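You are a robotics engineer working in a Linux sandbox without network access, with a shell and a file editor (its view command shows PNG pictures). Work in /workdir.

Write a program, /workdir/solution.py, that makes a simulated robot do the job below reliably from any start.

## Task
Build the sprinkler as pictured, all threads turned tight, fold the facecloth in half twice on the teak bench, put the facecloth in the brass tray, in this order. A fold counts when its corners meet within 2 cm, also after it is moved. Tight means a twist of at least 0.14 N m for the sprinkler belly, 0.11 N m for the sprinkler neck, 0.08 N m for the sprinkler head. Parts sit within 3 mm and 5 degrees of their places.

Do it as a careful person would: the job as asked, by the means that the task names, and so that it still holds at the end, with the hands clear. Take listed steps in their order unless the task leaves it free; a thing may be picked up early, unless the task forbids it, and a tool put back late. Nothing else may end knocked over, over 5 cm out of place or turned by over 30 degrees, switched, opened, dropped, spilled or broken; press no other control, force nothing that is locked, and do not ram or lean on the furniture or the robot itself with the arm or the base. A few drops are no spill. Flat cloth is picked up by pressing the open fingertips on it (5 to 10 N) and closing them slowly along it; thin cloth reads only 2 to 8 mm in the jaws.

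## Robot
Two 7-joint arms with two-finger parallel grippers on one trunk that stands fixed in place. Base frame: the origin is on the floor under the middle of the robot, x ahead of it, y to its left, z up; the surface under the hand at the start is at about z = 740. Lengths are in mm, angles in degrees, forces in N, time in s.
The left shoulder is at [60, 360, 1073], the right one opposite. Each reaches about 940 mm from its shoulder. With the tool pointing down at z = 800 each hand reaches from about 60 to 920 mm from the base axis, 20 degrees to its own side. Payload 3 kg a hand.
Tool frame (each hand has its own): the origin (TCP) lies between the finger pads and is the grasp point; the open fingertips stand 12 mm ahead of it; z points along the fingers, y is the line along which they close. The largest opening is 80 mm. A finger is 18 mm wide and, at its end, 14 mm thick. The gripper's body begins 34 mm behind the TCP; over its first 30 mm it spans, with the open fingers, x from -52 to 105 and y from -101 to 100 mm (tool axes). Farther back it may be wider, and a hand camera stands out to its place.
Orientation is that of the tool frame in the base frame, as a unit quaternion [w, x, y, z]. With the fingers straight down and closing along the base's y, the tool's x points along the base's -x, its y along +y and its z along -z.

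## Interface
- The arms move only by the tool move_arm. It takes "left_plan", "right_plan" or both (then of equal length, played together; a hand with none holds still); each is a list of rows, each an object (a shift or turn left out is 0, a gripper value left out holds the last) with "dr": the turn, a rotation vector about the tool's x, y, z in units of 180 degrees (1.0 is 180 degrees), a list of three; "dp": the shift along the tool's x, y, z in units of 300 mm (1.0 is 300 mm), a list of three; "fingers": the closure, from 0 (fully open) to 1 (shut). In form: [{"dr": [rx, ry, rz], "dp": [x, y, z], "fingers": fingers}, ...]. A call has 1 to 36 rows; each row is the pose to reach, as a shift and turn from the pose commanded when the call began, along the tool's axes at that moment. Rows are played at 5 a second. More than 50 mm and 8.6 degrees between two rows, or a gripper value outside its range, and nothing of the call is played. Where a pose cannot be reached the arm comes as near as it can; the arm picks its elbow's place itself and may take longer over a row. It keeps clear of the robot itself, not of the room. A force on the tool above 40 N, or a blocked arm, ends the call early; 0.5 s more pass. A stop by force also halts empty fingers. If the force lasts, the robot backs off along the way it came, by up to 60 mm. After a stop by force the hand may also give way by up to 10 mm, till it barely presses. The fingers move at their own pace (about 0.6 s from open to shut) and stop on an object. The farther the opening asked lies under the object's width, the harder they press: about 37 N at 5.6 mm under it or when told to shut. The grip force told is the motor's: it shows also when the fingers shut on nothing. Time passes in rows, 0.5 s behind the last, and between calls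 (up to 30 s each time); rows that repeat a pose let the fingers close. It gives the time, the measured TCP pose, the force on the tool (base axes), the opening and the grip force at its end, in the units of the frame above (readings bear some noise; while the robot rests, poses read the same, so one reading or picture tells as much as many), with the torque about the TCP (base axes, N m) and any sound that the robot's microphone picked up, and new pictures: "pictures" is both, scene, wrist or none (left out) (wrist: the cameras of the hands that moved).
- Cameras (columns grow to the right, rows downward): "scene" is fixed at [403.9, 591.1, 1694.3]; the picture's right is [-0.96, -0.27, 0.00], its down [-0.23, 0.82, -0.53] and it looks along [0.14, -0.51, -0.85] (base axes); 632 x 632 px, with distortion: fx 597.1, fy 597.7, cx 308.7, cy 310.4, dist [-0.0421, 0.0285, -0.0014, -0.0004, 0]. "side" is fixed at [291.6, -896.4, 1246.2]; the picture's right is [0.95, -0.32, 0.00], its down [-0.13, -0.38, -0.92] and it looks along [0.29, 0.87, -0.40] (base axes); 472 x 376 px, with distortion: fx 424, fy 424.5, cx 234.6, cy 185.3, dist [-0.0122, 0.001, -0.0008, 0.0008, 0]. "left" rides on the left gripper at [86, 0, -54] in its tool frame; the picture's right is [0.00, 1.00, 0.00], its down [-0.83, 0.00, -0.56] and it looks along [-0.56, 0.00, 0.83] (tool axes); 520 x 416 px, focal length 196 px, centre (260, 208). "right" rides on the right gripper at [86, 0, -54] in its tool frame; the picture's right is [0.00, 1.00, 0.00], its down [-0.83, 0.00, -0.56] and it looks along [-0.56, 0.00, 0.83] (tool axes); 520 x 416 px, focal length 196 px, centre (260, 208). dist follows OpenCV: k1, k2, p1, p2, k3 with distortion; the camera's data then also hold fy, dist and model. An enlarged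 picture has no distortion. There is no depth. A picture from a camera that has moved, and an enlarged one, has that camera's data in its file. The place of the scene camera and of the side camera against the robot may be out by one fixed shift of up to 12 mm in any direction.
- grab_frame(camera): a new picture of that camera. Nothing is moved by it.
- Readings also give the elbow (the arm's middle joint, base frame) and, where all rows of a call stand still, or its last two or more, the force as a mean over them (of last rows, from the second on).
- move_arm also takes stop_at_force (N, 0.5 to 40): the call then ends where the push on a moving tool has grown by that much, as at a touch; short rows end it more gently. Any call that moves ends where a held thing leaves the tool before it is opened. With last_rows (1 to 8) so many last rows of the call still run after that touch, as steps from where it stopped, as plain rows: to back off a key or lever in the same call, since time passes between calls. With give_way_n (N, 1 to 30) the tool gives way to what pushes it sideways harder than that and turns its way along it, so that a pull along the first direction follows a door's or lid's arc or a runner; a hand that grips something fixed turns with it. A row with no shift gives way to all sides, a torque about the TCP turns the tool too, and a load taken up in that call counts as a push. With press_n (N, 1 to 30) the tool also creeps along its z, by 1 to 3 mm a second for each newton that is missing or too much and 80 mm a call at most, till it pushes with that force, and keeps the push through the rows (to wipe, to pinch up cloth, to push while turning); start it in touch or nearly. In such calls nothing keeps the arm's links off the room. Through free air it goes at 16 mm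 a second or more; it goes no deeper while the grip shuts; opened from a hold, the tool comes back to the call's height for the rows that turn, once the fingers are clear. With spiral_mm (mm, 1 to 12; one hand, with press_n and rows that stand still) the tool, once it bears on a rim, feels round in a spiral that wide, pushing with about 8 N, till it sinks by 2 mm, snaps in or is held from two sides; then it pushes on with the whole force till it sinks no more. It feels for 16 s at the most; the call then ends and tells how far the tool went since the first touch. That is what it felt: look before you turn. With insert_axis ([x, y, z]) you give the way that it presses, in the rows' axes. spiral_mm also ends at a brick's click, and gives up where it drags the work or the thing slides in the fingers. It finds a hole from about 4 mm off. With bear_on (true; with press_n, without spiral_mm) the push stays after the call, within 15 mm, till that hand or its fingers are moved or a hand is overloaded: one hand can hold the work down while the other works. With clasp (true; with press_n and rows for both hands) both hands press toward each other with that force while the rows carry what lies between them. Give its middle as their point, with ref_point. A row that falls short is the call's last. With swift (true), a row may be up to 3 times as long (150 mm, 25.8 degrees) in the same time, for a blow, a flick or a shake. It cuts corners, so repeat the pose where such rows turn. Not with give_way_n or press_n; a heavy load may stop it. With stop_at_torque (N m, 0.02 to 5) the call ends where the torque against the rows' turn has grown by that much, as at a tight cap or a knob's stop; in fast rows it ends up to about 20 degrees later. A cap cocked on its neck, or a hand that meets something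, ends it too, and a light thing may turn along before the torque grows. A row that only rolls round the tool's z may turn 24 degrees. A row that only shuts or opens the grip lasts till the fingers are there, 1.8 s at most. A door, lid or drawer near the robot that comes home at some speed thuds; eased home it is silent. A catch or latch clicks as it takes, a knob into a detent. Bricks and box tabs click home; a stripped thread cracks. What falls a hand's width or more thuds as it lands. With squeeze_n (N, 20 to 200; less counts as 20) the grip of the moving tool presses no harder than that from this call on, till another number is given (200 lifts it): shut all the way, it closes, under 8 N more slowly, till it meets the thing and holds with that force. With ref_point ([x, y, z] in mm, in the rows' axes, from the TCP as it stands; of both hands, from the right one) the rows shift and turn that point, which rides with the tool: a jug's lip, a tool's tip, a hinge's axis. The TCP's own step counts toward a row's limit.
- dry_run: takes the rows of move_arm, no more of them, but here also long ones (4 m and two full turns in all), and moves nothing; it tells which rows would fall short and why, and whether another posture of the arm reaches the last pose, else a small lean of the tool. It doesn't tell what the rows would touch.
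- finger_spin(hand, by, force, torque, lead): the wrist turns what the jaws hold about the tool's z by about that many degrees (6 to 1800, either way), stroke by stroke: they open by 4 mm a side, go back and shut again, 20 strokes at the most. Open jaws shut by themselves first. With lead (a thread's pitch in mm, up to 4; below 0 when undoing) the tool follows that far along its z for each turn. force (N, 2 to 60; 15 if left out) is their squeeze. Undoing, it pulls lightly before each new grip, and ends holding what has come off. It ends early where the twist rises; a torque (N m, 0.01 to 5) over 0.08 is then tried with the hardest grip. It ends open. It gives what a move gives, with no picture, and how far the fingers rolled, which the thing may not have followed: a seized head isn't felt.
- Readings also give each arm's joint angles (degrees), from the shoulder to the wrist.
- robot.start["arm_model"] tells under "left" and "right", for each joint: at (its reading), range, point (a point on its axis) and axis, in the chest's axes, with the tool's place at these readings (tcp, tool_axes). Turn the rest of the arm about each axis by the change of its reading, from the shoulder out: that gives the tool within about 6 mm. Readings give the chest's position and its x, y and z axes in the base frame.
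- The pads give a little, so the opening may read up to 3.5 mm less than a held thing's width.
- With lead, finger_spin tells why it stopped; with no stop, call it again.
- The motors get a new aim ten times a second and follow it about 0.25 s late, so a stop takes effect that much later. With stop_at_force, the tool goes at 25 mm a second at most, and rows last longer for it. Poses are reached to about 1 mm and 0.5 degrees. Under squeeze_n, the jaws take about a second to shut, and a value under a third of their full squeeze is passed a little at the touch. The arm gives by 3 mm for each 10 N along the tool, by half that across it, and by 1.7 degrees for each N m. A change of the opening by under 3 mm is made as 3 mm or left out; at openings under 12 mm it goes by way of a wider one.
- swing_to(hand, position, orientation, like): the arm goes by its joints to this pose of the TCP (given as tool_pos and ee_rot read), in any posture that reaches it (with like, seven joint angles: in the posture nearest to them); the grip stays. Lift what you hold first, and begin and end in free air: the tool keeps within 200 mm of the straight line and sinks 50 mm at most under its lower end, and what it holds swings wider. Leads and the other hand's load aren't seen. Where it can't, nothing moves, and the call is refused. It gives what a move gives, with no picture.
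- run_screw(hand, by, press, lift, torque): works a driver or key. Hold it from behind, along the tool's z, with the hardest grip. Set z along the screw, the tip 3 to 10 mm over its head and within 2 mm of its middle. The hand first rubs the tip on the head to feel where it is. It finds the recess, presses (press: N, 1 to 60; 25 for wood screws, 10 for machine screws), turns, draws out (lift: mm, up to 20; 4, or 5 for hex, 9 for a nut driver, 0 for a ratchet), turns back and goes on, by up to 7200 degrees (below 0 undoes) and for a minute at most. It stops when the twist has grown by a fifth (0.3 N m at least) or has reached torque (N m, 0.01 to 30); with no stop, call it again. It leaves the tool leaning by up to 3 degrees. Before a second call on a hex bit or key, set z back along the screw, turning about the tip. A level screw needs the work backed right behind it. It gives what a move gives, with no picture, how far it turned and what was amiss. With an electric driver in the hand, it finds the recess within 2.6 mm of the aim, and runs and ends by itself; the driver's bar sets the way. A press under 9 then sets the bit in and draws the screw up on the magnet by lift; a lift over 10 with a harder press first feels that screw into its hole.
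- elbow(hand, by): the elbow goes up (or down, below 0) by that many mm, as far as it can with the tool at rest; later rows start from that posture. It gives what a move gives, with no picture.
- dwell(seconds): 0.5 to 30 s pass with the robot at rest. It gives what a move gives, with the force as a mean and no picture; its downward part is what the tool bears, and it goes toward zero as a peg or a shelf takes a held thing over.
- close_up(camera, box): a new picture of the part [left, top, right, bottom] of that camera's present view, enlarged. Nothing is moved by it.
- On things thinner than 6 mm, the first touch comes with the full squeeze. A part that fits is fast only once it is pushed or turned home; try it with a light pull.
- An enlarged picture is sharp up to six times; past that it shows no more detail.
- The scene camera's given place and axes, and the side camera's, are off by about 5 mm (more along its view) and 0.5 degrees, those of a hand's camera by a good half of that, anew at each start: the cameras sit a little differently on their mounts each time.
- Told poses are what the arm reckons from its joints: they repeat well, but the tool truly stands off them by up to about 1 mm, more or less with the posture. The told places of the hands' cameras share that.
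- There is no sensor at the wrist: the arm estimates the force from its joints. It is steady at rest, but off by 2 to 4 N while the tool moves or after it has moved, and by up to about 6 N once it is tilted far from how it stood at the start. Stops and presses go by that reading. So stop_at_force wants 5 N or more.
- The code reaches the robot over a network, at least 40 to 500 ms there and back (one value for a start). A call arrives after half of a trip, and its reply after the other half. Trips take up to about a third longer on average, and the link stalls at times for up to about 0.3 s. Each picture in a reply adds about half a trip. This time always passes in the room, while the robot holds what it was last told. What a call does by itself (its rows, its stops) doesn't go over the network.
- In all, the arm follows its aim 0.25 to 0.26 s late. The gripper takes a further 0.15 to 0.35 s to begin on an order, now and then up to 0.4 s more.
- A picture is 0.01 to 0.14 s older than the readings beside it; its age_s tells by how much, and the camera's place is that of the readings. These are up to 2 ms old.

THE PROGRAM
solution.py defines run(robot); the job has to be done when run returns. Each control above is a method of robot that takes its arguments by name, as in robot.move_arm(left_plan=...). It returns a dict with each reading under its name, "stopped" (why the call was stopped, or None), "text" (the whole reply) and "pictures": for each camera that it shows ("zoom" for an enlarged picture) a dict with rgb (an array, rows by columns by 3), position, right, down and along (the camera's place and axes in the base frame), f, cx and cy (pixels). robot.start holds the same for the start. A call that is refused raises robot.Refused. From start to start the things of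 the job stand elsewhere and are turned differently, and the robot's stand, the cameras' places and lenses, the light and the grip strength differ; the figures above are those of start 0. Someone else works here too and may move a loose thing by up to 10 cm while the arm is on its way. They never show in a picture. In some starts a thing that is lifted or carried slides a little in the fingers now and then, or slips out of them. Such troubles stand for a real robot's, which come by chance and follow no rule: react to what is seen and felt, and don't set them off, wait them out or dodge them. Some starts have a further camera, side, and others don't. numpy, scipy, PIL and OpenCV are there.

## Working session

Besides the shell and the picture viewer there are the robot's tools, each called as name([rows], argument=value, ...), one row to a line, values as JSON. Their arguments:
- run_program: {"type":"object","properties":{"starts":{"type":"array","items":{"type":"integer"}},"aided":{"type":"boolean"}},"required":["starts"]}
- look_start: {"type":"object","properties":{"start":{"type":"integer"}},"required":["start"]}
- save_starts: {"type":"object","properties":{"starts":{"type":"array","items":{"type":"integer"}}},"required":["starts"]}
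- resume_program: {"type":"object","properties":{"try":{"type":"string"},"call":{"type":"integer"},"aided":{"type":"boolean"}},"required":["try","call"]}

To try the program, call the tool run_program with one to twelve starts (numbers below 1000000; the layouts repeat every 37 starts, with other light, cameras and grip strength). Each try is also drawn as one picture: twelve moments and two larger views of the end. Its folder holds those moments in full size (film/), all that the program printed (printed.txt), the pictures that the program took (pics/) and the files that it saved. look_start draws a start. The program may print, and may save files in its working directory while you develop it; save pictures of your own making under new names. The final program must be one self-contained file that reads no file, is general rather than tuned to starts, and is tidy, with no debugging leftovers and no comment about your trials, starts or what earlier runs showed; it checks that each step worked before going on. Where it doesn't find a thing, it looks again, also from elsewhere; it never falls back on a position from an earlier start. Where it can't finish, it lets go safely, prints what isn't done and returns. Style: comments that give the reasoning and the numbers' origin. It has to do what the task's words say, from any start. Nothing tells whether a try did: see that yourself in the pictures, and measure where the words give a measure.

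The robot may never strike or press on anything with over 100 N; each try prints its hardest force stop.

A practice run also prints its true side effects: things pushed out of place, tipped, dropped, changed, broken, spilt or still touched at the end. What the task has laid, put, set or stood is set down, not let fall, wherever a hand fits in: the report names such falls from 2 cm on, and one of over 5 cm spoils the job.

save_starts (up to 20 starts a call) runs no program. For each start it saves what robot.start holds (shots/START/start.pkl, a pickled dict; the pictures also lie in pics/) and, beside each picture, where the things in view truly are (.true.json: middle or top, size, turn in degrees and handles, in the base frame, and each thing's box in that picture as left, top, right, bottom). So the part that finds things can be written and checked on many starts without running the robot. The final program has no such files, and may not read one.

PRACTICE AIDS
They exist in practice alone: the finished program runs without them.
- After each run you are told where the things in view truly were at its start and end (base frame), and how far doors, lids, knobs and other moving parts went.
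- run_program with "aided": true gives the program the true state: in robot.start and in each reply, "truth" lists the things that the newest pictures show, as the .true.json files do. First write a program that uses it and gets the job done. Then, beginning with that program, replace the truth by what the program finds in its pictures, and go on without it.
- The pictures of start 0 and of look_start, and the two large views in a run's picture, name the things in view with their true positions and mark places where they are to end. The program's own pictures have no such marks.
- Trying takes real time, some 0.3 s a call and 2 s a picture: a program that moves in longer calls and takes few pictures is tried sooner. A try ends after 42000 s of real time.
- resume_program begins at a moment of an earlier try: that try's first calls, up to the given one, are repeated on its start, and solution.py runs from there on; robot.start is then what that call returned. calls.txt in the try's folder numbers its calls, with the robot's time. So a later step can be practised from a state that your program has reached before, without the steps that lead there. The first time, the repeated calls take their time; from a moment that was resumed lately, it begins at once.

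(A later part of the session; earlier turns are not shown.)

```bash
cd /workdir && cat mk.sh && wc -l src/*.py && cat src/75_fold.py
```

```text
#!/bin/bash
# mk.sh part1.py part2.py ... -> solution.py
cat "$@" > /workdir/solution.py
    88 src/00_head.py
    64 src/08_chain.py
   147 src/10_arms.py
   116 src/20_view.py
   190 src/30_shapes.py
    79 src/35_fit.py
   160 src/40_bench.py
   110 src/45_search.py
   137 src/50_room.py
   163 src/55_scout.py
   165 src/60_plan.py
   262 src/65_build.py
   105 src/70_cloth.py
   526 src/75_fold.py
    32 src/90_run.py
  2344 total


# ---------------------------------------------------------------- folding the facecloth
# Every pinch is made at a corner that lies flat on the bench. Drawn along by one corner, the cloth
# trails the opposite one. Spread between those two and laid down, it shows the other two. Spread
# by a long edge and laid down, it has the other long edge straight; taken up by that, it is laid
# down again and folded back on itself. The right hand alone makes the second fold.
PARK = {hand: pose_at(SHOULDER[hand] + [530, 0, 20]) for hand in HANDS}
STRIP_YAW, TRAIL_YAW = -20.0, -35.0  # slanted, so that the right arm reaches past the left hand
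REACH = (350.0, 770.0)  # from shoulder to wrist, with 30 mm to spare at the elbow's two ends
# A pinch: the jaws' opening, how far in from the edge it is made, its tilt and push, and the
# widths that the jaws then read. The inner finger stands on the cloth; the tilt brings the outer
# one down beside it, where it pushes the edges of all layers up. With both fingers on the cloth
# and close together, only the top layer is gathered.
Pinch = namedtuple('Pinch', 'opening inset tilt push least most')
TOPMOST = Pinch(40, 0, 0, 7, 1.5, 30)
LOOSE = Pinch(50, 21, 3, 8, 3.3, 28)
SINGLE = Pinch(44, 18, 3, 8, 3.3, 9)
FROM_CORNER = 14.0  # along the edge; the 18 mm finger then stands fully on the cloth
NEAR_FINGER, FAR_FINGER = 1, -1  # of the right hand, as it stands across the folded cloth


class Scoop:
    """A grasp of all layers at the end of the folded cloth that does not shift them on each other.

    The inner fingertip stands still on the pile. The outer finger slides along the bench and turns
    the end up against it; to keep that finger down, the hand tilts as the jaws begin to close.
    """
    ACROSS = 24.0  # from the open edge: the nearer to the corners, the better they stay together

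    def __init__(self, layers, opening, least, most):
        self.least, self.most = least, most  # what the jaws then read
        self.pile = 4 * layers + 0.5  # a layer is about 4 mm thick under a finger
        self.inset = opening - 5  # of the inner fingertip; the outer one starts beside the edge
        self.openings = np.linspace(opening, self.pile + 0.5, int((opening - self.pile - 0.5) / 3.5) + 1)
        self.tilts = np.degrees(np.arcsin(self.pile / (np.maximum(self.openings, 0.6 * opening) + 14)))

    def pose(self, edge, along, height, finger, step=-1, tilt=None):
        """The pose that has this fingertip there at a step of the closing, tilted as then or as given."""
        pose = pose_at((0, 0, 0), edge.yaw + 90, 0, finger * (self.tilts[step] if tilt is None else tilt))
        tip = axes_of(pose) @ [0, finger * self.openings[step] / 2, 12]
        return shifted(pose, edge.at(along, self.ACROSS, height) - tip)

    def poses(self, edge, along, height, finger, tilt=None):
        return np.array([self.pose(edge, along, height, finger, step, tilt) for step in range(len(self.openings))])


# A layer reads about 3.7 mm in the jaws, and up to half as much again if it is doubled there.
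DOUBLE, FOURFOLD = Scoop(2, 50, 5.5, 14), Scoop(4, 78, 11, 24)
TUNE = dict(land=34, aside=-6, high=22, tilt=0.0, drop=14, swing=9, along=-8, near=26, far=40, slack=0, attempts=24)
LOOKOUT = np.array([450.0, 400.0, 1090.0])  # from here the left camera sees over the sprinkler to the pad
ELBOW_OUT = [-79, 47, 92, 137, -60, 71, -18]  # a posture of the right arm, over the pad


def leaned(hand, pose, least=0, level=False):
    """The pose, leant toward the shoulder, or away from it, as far as the arm needs to reach it.

    If the fingertips are to stay level with each other, it is leant about their line only.
    """
    away = heading(arm_heading(hand, pose) - pose[3])
    way = np.r_[0, 0, 0, 0, -np.sign(away[0]), 0] if level else np.r_[0, 0, 0, 0, -away[0], away[1]]
    leanings = [pose + lean * way for lean in sorted(range(-20, 26 if level else 32, 2), key=lambda lean: abs(lean - least))]
    stretches = np.array([norm(backed(leaning, WRIST_BACK)[:3] - SHOULDER[hand]) for leaning in leanings])
    return leanings[np.abs(stretches - stretches.clip(*REACH)).argmin()]


class Folder:
    """Folds the facecloth twice between the tray and the bench's right end, and lays it in the tray."""

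    def __init__(self, arms, eyes, room):
        self.arms, self.eyes, self.room = arms, eyes, room
        self.front, self.end = room.layout.front, room.layout.wall - BENCH_LENGTH
        self.calibrated = False
        self.attempt = 0
        self.free_corner = (np.zeros(3), np.inf)  # about where, and within what, a single corner lies
        self.hang = np.ones(2)  # how far the cloth hangs from each hand, as a share of what it should

    def fold(self):
        """Returns whether the cloth lies folded in the tray. After a mishap it starts afresh."""
        for self.attempt in range(TUNE['attempts']):
            try:
                probe('done', (self, self.put_in_tray(self.fold_across(self.fold_lengthwise(self.spread_out())))))
                return True
            except Mishap as mishap:
                print(f'Facecloth: {mishap}.')
        return False

    def spread_out(self):
        """Gets the cloth from any state to hang from both hands by a long edge. Returns their span."""
        self.let_go()
        if not self.calibrated:
            self.calibrate()
        self.find_tray()
        for _ in range(3):
            if self.draw_out():
                break
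        else:
            raise Mishap('no corner came free')
        self.take_diagonal()
        return self.take_long_edge()

    def holds(self, hand):
        return TOPMOST.least < self.arms.width(hand) < TOPMOST.most - 2

    def go(self, hand, pose, opening=None):
        travel(self.arms, self.room, hand, pose, opening)

    def calibrate(self):
        """Measures how the right camera sits on its hand, with the sprinkler as the mark."""
        stack = self.room.parts['foot']
        spot = at_height(stack.centre + [-60, -260, 0], 1060)
        views = []
        for turn in (-25, 25):
            self.go('right', pose_at(spot, bearing(stack.centre - spot) + turn), WIDE_OPEN)
            views.append(self.eyes.closer('right', stack.envelope(18)))
        mount = np.zeros(6)
        align(views, stack, (0, 0, 0, 0), (12, 8, 6, 4, 3, 2, 1.5, 1, 0.7, 0.7), mount)
        log('  mount right', mount[:3], np.degrees(mount[3:]), edge_support(views, stack))
        if edge_support(views, stack) > SURE:  # else the told place, some 3 mm off, has to do
            self.eyes.mount['right'] = mount
        self.calibrated = True

    def pinch(self, hand, pose, inward, pinch):
        """Presses the open fingertips on the cloth and closes them. Returns whether they hold it.

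        `pose` stands on the cloth's edge; `inward` is the bearing from there into the cloth.
        """
        arms, inward = self.arms, heading(inward)
        side = np.sign(axes_of(pose)[:, 1] @ inward)
        pose = at_height(pose, BENCH + 16) + np.r_[pinch.inset * inward, 0, 0, side * pinch.tilt]
        pose = leaned(hand, pose, level=True)
        # The tray is light: a finger that hooks its rim would drag it away.
        tips = pose[:3] + np.linspace(-1, 1, 9)[:, None] * (pinch.opening / 2 + 14) * inward
        check(np.abs(self.room.layout.tray.outside(tips)).min() > 12, "it lies too near the tray's rim")
        arms.move(hand, at_height(pose, BENCH + 80), opening=pinch.opening)
        arms.feel(hand, shifted(pose, UP * pinch.opening / 2 * np.sin(np.radians(pinch.tilt))))
        arms.grip([hand], pinch.opening, press_n=pinch.push)
        pressed = arms.pose(hand)[2] - BENCH
        for _ in range(3):  # a fold that shifts between the jaws ends the call early
            width = min(arms.width(hand), pinch.opening)
            openings = np.r_[np.linspace(width, 0, int(width / 5) + 1), [0] * 4]
            if arms.play({hand: [{'fingers': closure(opening)} for opening in openings]}, press_n=pinch.push):
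                break
        log('  pinched', hand, pinch.opening, 'z', pressed, arms.pose(hand)[2] - BENCH, 'w', arms.width(hand), 'lean', pose[4])
        if pinch.least < arms.width(hand) < pinch.most:
            return True
        self.release([hand], pinch.opening)
        return False

    def release(self, hands, opening):
        """Opens the jaws slowly, and rises slowly till the cloth has slid off the fingers."""
        arms = self.arms
        arms.open_slowly(hands, opening, 7)
        arms.glide({hand: [shifted(arms.pose(hand), UP * rise) for rise in (35, 110)] for hand in hands}, stride=15)

    def let_go(self):
        """Sets down what the hands hold, and parks the left one."""
        arms = self.arms
        self.hang[:] = 1
        holding = [hand for hand in HANDS if self.holds(hand)]
        if holding:
            arms.glide({hand: [at_height(arms.pose(hand), min(arms.pose(hand)[2], BENCH + 60))] for hand in holding},
                       stride=15)
            self.release(holding, 48)
        for hand, aside in (('right', -60), ('left', 60)):  # up and apart, as far as they get
            pose = shifted(arms.pose(hand), [0, aside * (arms.pose(hand)[2] < 1000), 0])
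            arms.glide({hand: [leaned(hand, at_height(pose, max(pose[2], BENCH + 200)))]})
        self.park_left()

    def park_left(self):
        # Dodging the right arm, the left elbow may have sunk; drawn back so, it would meet the wall.
        self.arms.raise_elbow('left')
        self.go('left', PARK['left'], WIDE_OPEN)
        straighten(self.arms, self.room, 'left', 25)

    def strip_edge(self):
        """Where the open edge of the first fold is to lie: as far left as the tray lets it."""
        start = np.array([max(self.front + 75, 395), 0, 0])  # nearer, the right arm is too bent
        edge = Edge(start, start + heading(STRIP_YAW))
        past = ((self.room.layout.tray.corners() - edge.start) @ edge.axes[1]).max() + 42
        start = edge.start + [0, past / edge.axes[1, 1], 0]
        return Edge(start, start + CLOTH_LONG * edge.axes[0])

    def trail_line(self):
        """The line that the cloth is drawn along: its sides then stay off the tray."""
        edge = self.strip_edge()
        start = edge.at(0, 45 + max(110 - self.room.layout.tray.outside(edge.at(0, 45)), 0))
        return Edge(start, start + 420 * heading(TRAIL_YAW))

    def corner_near(self, hand, spot, reach, ways):
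        square = Oblong(spot, 0, (2 * reach + 80,) * 2)
        chart = Chart(spot - reach - 45, spot + reach + 45, 1.5)
        return find_corner(self.eyes.closer(hand, square.corners()), chart,
                           norm(chart.points(BENCH) - spot) < reach, ways)

    def take_corner(self, hand, corner, yaws):
        """Pinches a corner, closing square to one of its edges. Returns it, or None.

        Of the four yaws that do so, each try takes the one nearest to its entry in `yaws`.
        """
        for wished in yaws:
            yaw = wished + (corner.way + 90 - wished) % 90 - 45
            self.arms.move(hand, leaned(hand, pose_at(corner.tip + UP * 100, yaw), level=True), opening=WIDE_OPEN)
            corner = self.corner_near(hand, corner.tip, 30, corner.way + np.arange(-21, 22, 3))
            probe('corner', corner)
            if corner.clear < 0.5:
                return None
            inward, along = sorted(corner.way + np.array([135, 225]), key=lambda way: abs(heading(way) @ heading(yaw)))
            yaw += (inward - yaw) % 180 - 90
            if self.pinch(hand, pose_at(corner.tip + FROM_CORNER * heading(along), yaw), inward, LOOSE):
                return corner
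        return None

    def find_heap(self):
        """Looks at the cloth from above. Returns the picture, a chart, and on that the cloth and
        the places where the jaws can come down."""
        straighten(self.arms, self.room, 'right', 25)  # drawing the cloth out winds it up by much
        aside = heading(137 * self.attempt) * min(15 * self.attempt, 30)
        self.go('right', pose_at(np.array([self.front + 300, self.end + 230, 1100]) + aside, pitch=15), WIDE_OPEN)
        view = self.eyes.whole('right')
        chart = Chart((self.front - 40, self.end - 150), (self.front + 640, self.end + 720), 1.5)
        points = chart.points(BENCH)
        heap = largest_patch(chart.draw([view], pink_measure, BENCH + 10) > 0.2)
        check(heap.sum() > 3000, 'the cloth was not seen')
        # The jaws must come down within reach, on the bench or in the tray, not astride its rim.
        out = norm(points - at_height(SHOULDER['right'], BENCH))
        level = np.abs(self.room.layout.tray.outside(points)) > 40
        return view, chart, heap, level & (points[..., 0] > self.front + 25) & (290 < out) & (out < 800)

    def pick_up(self):
        """Lifts the cloth by a corner, and returns that; or else by its top layer, so that it falls open."""
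        view, chart, heap, level = self.find_heap()
        points = chart.points(BENCH)
        (spot, reach), self.free_corner = self.free_corner, (np.zeros(3), 0)
        if spot is None:  # the end that trailed
            spot = points[heap][(points[heap] @ heading(TRAIL_YAW)).argmin()]
        near_pink = ndimage.distance_transform_edt(~heap) * chart.step < 45  # the hem is not pink
        corner = find_corner(view, chart, level & near_pink & (norm(points - spot) < reach),
                             range(-180, 180, 6), white=0.5 * np.isinf(reach))
        log('  heap', heap.sum(), corner.tip, corner.way, corner.clear, 'reach', reach)
        if corner.clear > 0.6:
            # With its camera outside the corner, the hand has its body over the least cloth.
            yaw = np.clip(wrap(corner.way + 180 - 45) + 45, -40, 130)
            self.go('right', leaned('right', pose_at(corner.tip + UP * 170, yaw)))
            corner = self.take_corner('right', corner, (yaw, yaw + 90 * np.sign(45.5 - yaw)))
        else:
            corner = None
        if not corner:
            self.take_top_layer(chart, heap, level)
        # Rising over the heap's middle takes the cloth up without dragging it about.
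        pose = self.arms.pose('right')
        over = [leaned('right', pose_at(at_height((points[heap].mean(0) + pose[:3]) / 2, z), pose[3]))
                for z in (1000, 1180, 1260)]
        self.arms.move('right', *over, stride=25)
        return corner

    def take_top_layer(self, chart, heap, level):
        points, depth = chart.points(BENCH), ndimage.distance_transform_edt(heap) * level * chart.step
< truncated lines 279-316 >
...     probe('trail', line)
        check(corner.clear > 0.5, 'no corner trailed')
        # It is next taken up by this corner, or dropped afresh, lest one fold lead to another.
        self.free_corner = (corner.tip, 60 * (self.attempt % 3 < 2))
        check(norm((arms.pose('right')[:3] - corner.tip)[:2]) > 335, 'it did not hang by a corner')
        check(self.take_corner('left', corner, (-45, -45, -80)), 'the pinches missed the trailing corner')
        self.free_corner = (corner.tip, 0)

    def both(self, edge, span, *stations, lean_above=190):
        """Ways for both hands, a span apart along an edge, through (across, height) stations."""
        ways = {hand: [] for hand in HANDS}
        for across, height in stations:
            half = np.sqrt(span ** 2 - np.ptp(height * self.hang) ** 2) / 2
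            for hand, side, share in zip(HANDS, (-1, 1), self.hang):
                pose = pose_at(edge.at(edge.length / 2 + side * half, across, height * share), edge.yaw + 90 * (side + 1))
                # Held high, the left hand leans back to keep out of the right arm's way.
                ways[hand].append(leaned(hand, pose, 18 * (hand == 'left' and height > lean_above)))
        return ways

    def span(self):
        return norm((self.arms.pose('left') - self.arms.pose('right'))[:3])

    def carry_both(self, edge, span, *stations, stride=20, **options):
        self.arms.move_all(self.both(edge, span, *stations, **options), stride=stride)
        check(all(map(self.holds, HANDS)), 'it slipped from a hand')

    def take_long_edge(self):
        """Lays the cloth down from its diagonal, changes the right hand to the next corner and
        spreads the long edge that this gives. Returns the hands' span."""
        arms, line = self.arms, self.trail_line()
        span = line.length  # the diagonal less the two pinches; on the bias the cloth stretches easily
        arms.move('left', leaned('left', shifted(arms.pose('left'), UP * 70), 10), stride=20)
        self.carry_both(line, span, (-40, 300), (-125, 280))
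        # The two free corners hang 200 mm under the diagonal, each a third of the way from one end.
        self.carry_both(line, span, (-115, 235), (-50, 205), (35, 165), (100, 110), (110, 55), lean_above=0)
        self.release(['right'], 48)
        straighten(arms, self.room, 'right', 60)  # wound up, the arm would come to meet the left one
        arms.move('right', leaned('right', pose_at(line.at(255, -20, 170), 180)), opening=WIDE_OPEN)
        corner = self.corner_near('right', line.at(300, -60), 100, line.yaw + 80 + np.arange(-35, 36, 5))
        stripe = stripe_shown(self.eyes.whole('right'), corner)
        log('  third', (corner.tip - line.start) @ line.axes.T, corner.way - line.yaw - 80, corner.clear, 'stripe', stripe)
        probe('third', line)
        check(corner.clear > 0.6, 'no third corner was seen')
        if stripe < 0.03:
            # The other half would hook over the edge. Hung by that half's corner, it falls the other way.
            self.free_corner = (line.at(120, -30), 90)
            raise Mishap('its halves fell the wrong way round')
        check(self.take_corner('right', corner, (165, 165, 120)), 'the pinches missed the third corner')
        arms.move('right', leaned('right', shifted(arms.pose('right'), UP * 80)), stride=20)
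        edge = self.strip_edge()
        self.carry_both(edge, min(self.span(), 330), (40, 330))
        taut = not arms.glide(self.both(edge, 410, (40, 330)), stride=1.5, stop_at_force=6)
        log('  stretched', taut, self.span(), [arms.width(hand) for hand in HANDS])
        probe('stretched', edge)
        check(taut and self.span() > 320, 'the hands did not hold a long edge')
        return self.span() - 8

    def find_tail(self, least_clear=0.945, slack=12):
        """The trailing edge, or None if it is not straight; and how clear its two corners are.

        A corner that is tucked under is blunt, and it makes the edge shorter.
        """
        edge = self.strip_edge()
        near, far = [self.corner_near(hand, edge.at(along + 10, 25), 75, edge.yaw + way + np.arange(-30, 31, 3))
                     for hand, along, way in (('left', 0, 135), ('right', CLOTH_LONG, 45))]
        tail, clear = Edge(near.tip, far.tip), np.array([near.clear, far.clear])
        log('  tail', (near.tip - edge.start) @ edge.axes.T, (far.tip - edge.start) @ edge.axes.T, tail.length,
            near.way - tail.yaw - 135, far.way - tail.yaw - 45, near.clear, far.clear, 'hang', self.hang)
        probe('tail', tail)
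        return tail if clear.min() > least_clear and abs(tail.length - CLOTH_LONG) < slack else None, clear

    def lay_tail(self, span):
        """Draws the hanging cloth down to the right till its lower edge lies straight. Returns that."""
        edge = self.strip_edge()
        for _ in range(5):
            # Set down steeply, the edge would tuck under; so it touches at a slant and is drawn on.
            self.carry_both(edge, span, (-25, 305), (-25, 288), stride=15)
            drawn = 115 + 25 * (self.hang.min() < 1)  # a lower hand must go farther to draw as much
            self.carry_both(edge, span, (0, 268), (60, 246), (drawn, 205), (drawn + 15, 130), stride=25)
            tail, clear = self.find_tail()
            if tail:
                return tail
            check(clear.max() > 0.65, 'it hung in a tangle')
            self.carry_both(edge, span, (80, 230), (20, 305))
            # Where the jaws have gathered more cloth, the corner hangs higher and touches too late.
            self.hang[clear.argmin()] -= 0.11
        raise Mishap('its edge did not come to lie straight')

    def change_edges(self, span):
        """Lets the held edge go and takes the cloth up by the straight one. Returns the new span."""
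        arms, edge = self.arms, self.strip_edge()
        # Let go this far out, the upper part falls clear of the edge.
        self.carry_both(edge, span, (195, 100), (200, 55))
        self.release(HANDS, SINGLE.opening)
        self.hang[:] = 1
        for _ in range(4):
            arms.move_all(self.both(edge, CLOTH_LONG - 2 * FROM_CORNER, (90, 160)))
            tail = self.find_tail(0.9, 15)[0]
            check(tail, 'its edge did not stay straight')
            span = tail.length - 2 * FROM_CORNER
            arms.move_all(self.both(tail, span, (0, 100)))
            if self.pinch('left', pose_at(tail.at(FROM_CORNER, 0), tail.yaw), tail.yaw - 90, SINGLE):
                if self.pinch('right', pose_at(tail.at(FROM_CORNER + span, 0), tail.yaw + 180), tail.yaw - 90, SINGLE):
                    self.carry_both(tail, span - 2, (45, 60), (70, 200), (15, 305))
                    return span - 2
                self.release(['left'], SINGLE.opening)
        raise Mishap('the pinches missed its corners')

    def fold_lengthwise(self, span):
        """Lays one long edge on the other. Returns the lower one."""
        self.lay_tail(span)
        for _ in range(4):  # only pinches made on a straight edge hold the cloth truly enough
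            span = self.change_edges(span)
            tail = self.lay_tail(span)
            if self.hang.min() == 1 and abs(tail.yaw - STRIP_YAW) < 2.5:
                break
        else:
            raise Mishap('it did not hang evenly')
        # Let go just over the lower layer, the pinched rim flips out 26 mm beyond the jaws. The
        # upper layer is laid a little toward the robot: in the second fold it has the shorter way.
        aim = Edge(tail.at(TUNE['along'], TUNE['near']), tail.at(tail.length + TUNE['along'], TUNE['far']))
        self.carry_both(aim, span - TUNE['slack'], (25, 65), (0, 38), (0, 26), stride=10)
        probe('laid', tail)
        self.release(HANDS, SINGLE.opening)
        self.arms.move('left', leaned('left', pose_at(tail.at(FROM_CORNER, -170, 280), tail.yaw), 10))
        self.park_left()
        return tail

    def inspect(self, edge, layers, floor=0.0):
        """Looks straight down on the folded cloth. Returns its open edge, if the layers match."""
        length, width = 2 * CLOTH_LONG / layers, CLOTH_SHORT / 2
        self.arms.move('right', pose_at(edge.at(length / 4 + 100, width / 2, 190), edge.yaw + 90, 10), opening=WIDE_OPEN)
        view = self.eyes.closer('right', edge.at([-40, length + 40], [[-40], [width + 40]]).reshape(-1, 3))
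        corners = measure_piece(view, edge, length, width, floor + layers * CLOTH_THICK)
        lengths, widths = corners[[1, 3], 0] - corners[[0, 2], 0], corners[2:, 1] - corners[:2, 1]
        # A layer that lies off its place makes the outline longer or wider by about as much.
        check(np.abs(lengths - length).max() < 20 and np.abs(widths - width).max() < 15, 'its layers did not match')
        return Edge(edge.at(*corners[0]), edge.at(*corners[1]))

    def scoop_up(self, scoop, edge, along, finger):
        """Scoops with the inner fingertip this far along an edge."""
        arms, poses = self.arms, scoop.poses(edge, along, scoop.pile, finger)
        arms.move('right', shifted(poses[0], UP * 60), opening=scoop.openings[0])
        arms.feel('right', shifted(poses[0], UP))
        for _ in range(6):  # a jolt in the pile may stop the call; it then goes on from where it was
            step = np.abs(scoop.openings - arms.width('right')).argmin()
            arms.grip(['right'], scoop.openings[step], press_n=10)
            poses[:, 2] += arms.pose('right')[2] - poses[step, 2]
            rows = arms.rows('right', np.vstack([poses[step], poses[step:], poses[[-1] * 4]]))
            # The jaws are slower than the arm, so their orders run a row ahead.
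            openings = np.r_[scoop.openings[step + 1:], scoop.pile - 3.5, scoop.pile - 7.5, [0] * 4]
            rows = [{**row, 'fingers': closure(opening)} for row, opening in zip(rows, openings)]
            if arms.play({'right': rows}, press_n=10):
                break
        log('  pinched right', scoop.openings[0], 'z', poses[0][2] - BENCH, arms.pose('right')[2] - poses[-1][2], 'w', arms.width('right'), 'q6', arms.joints('right')[5])
        probe('scooped', edge)
        if not scoop.least < arms.width('right') < scoop.most:
            self.let_down(scoop, scoop.poses(edge, along, scoop.pile + 5, finger))
            raise Mishap('the scoop missed a layer')

    def let_down(self, scoop, poses):
        """Goes through the poses of a scoop backward, which lays the end flat again, and rises."""
        arms, poses = self.arms, poses[::-1]
        arms.move('right', poses[0], stride=12)
        rows = arms.rows('right', np.vstack([poses[:1], poses, poses[-1:]]))
        openings = np.r_[scoop.openings[-2::-1], [scoop.openings[0]] * 3]
        arms.play({'right': [{**row, 'fingers': closure(opening)} for row, opening in zip(rows, openings)]})
        arms.move('right', shifted(poses[-1], UP * 35), pose_at(poses[-1][:3] + UP * 100, poses[-1][3]), stride=15)

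    def fold_across(self, strip):
        """Lays the strip's far end on its near end. Returns the open edge of the pad."""
        outline = self.inspect(strip, 2)
        overhang = (strip.start - outline.at(outline.length, 0)) @ strip.axes[1]
        check(overhang < 14, 'its upper layer lay askew')
        self.arms.swing('right', ELBOW_OUT)
        self.scoop_up(DOUBLE, strip, strip.length - DOUBLE.inset, NEAR_FINGER)
        # The end goes over in an arch, a little lower than would pull at the fold.
        self.arms.move('right', DOUBLE.pose(strip, strip.length - DOUBLE.inset - 15, 48, NEAR_FINGER),
                       DOUBLE.pose(strip, strip.length / 2, 138, FAR_FINGER, tilt=0), stride=12)
        probe('arch', strip)
        # What the upper layer overhangs at the far end is shared out between the two sides.
        pad = Edge(*strip.at([0, CLOTH_LONG / 2], 0.6 * overhang + TUNE['aside']))
        self.arms.move('right', DOUBLE.pose(pad, TUNE['land'] + 30, 63, FAR_FINGER, tilt=TUNE['tilt']), stride=12)
        check(self.holds('right'), 'it slipped from the hand')
        self.let_down(DOUBLE, DOUBLE.poses(pad, TUNE['land'], TUNE['high'], FAR_FINGER, tilt=TUNE['tilt']))
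        return self.inspect(pad, 4)

    def find_tray(self):
        layout = self.room.layout
        self.go('right', pose_at(at_height(layout.tray.centre, 1060) + [0, -80, 0], 70), WIDE_OPEN)
        layout.tray = find_tray([self.eyes.whole('right')])
        probe('tray', layout.tray)
        return layout.tray

    def put_in_tray(self, pad):
        """Takes the pad by its open end, which keeps the corners together, and lays it in the tray."""
        tray, floor, inset = self.find_tray(), TRAY_FLOOR - BENCH, FOURFOLD.inset
        self.go('left', pose_at(LOOKOUT, bearing(pad.start - LOOKOUT)), WIDE_OPEN)
        self.go('right', pose_at(pad.at(150, 70, 190), pad.yaw + 90))
        # This near the shoulder the forearm would line up with the fingers, and the wrist lose a joint.
        self.arms.swing('right', ELBOW_OUT)
        log('  swung', self.arms.joints('right'), self.arms.pose('right'))
        pad = self.inspect(pad, 4)
        self.scoop_up(FOURFOLD, pad, inset, FAR_FINGER)

        def carry(edge, *stations, stride):
            self.arms.move('right', *[FOURFOLD.pose(edge, *station, FAR_FINGER) for station in stations], stride=stride)
            check(self.holds('right'), 'it slipped from the hand')

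        # The far corner hangs 180 mm under the jaws; the pad is peeled off and laid on at a slant.
        carry(pad, (inset + 12, 55), (130, 137), stride=12)
        # The jaws' width does not tell if the lowest layer was missed; it would still lie there.
        view = self.eyes.closer('left', pad.at([-80, 150], [[-50], [110]]).reshape(-1, 3))
        left = sample(np.float32(cloth_measure(view)), view.project(pad.at(*np.mgrid[30:75, 10:36], CLOTH_THICK))) > 0
        log('  left behind', left.mean())
        probe('lifted', pad)
        check(left.mean() < 0.25, 'the scoop missed the lowest layer')
        carry(pad, (163, 182), (183, 222), stride=12)
        start = tray.centre + np.array([-pad.length, CLOTH_SHORT / 2]) / 2 @ tray.axes
        # Held off its middle, the pad hangs askew, and lands turned to the left by 9 degrees.
        line = Edge(start, start + heading(tray.yaw - TUNE['swing']))
        carry(line, (233, 242), (233, 212), stride=25)
        carry(line, (223, 182), (173, 142), stride=15)
        carry(line, (inset + 40, floor + 75), stride=12)
        # Tilted the other way, the jaws let the lowest layer fall open before it touches the floor.
        self.let_down(FOURFOLD, FOURFOLD.poses(line, inset + 5, floor + FOURFOLD.pile + TUNE['drop'], FAR_FINGER, -22))
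        pad = self.inspect(Edge(start, start + tray.axes[0]), 4, floor)
        probe('oblique', (self, pad))
        outline = pad.at([0, pad.length], [[0], [CLOTH_SHORT / 2]])
        check(self.find_tray().outside(outline).max() < -5, "it lay on the tray's rim")
        return pad
```

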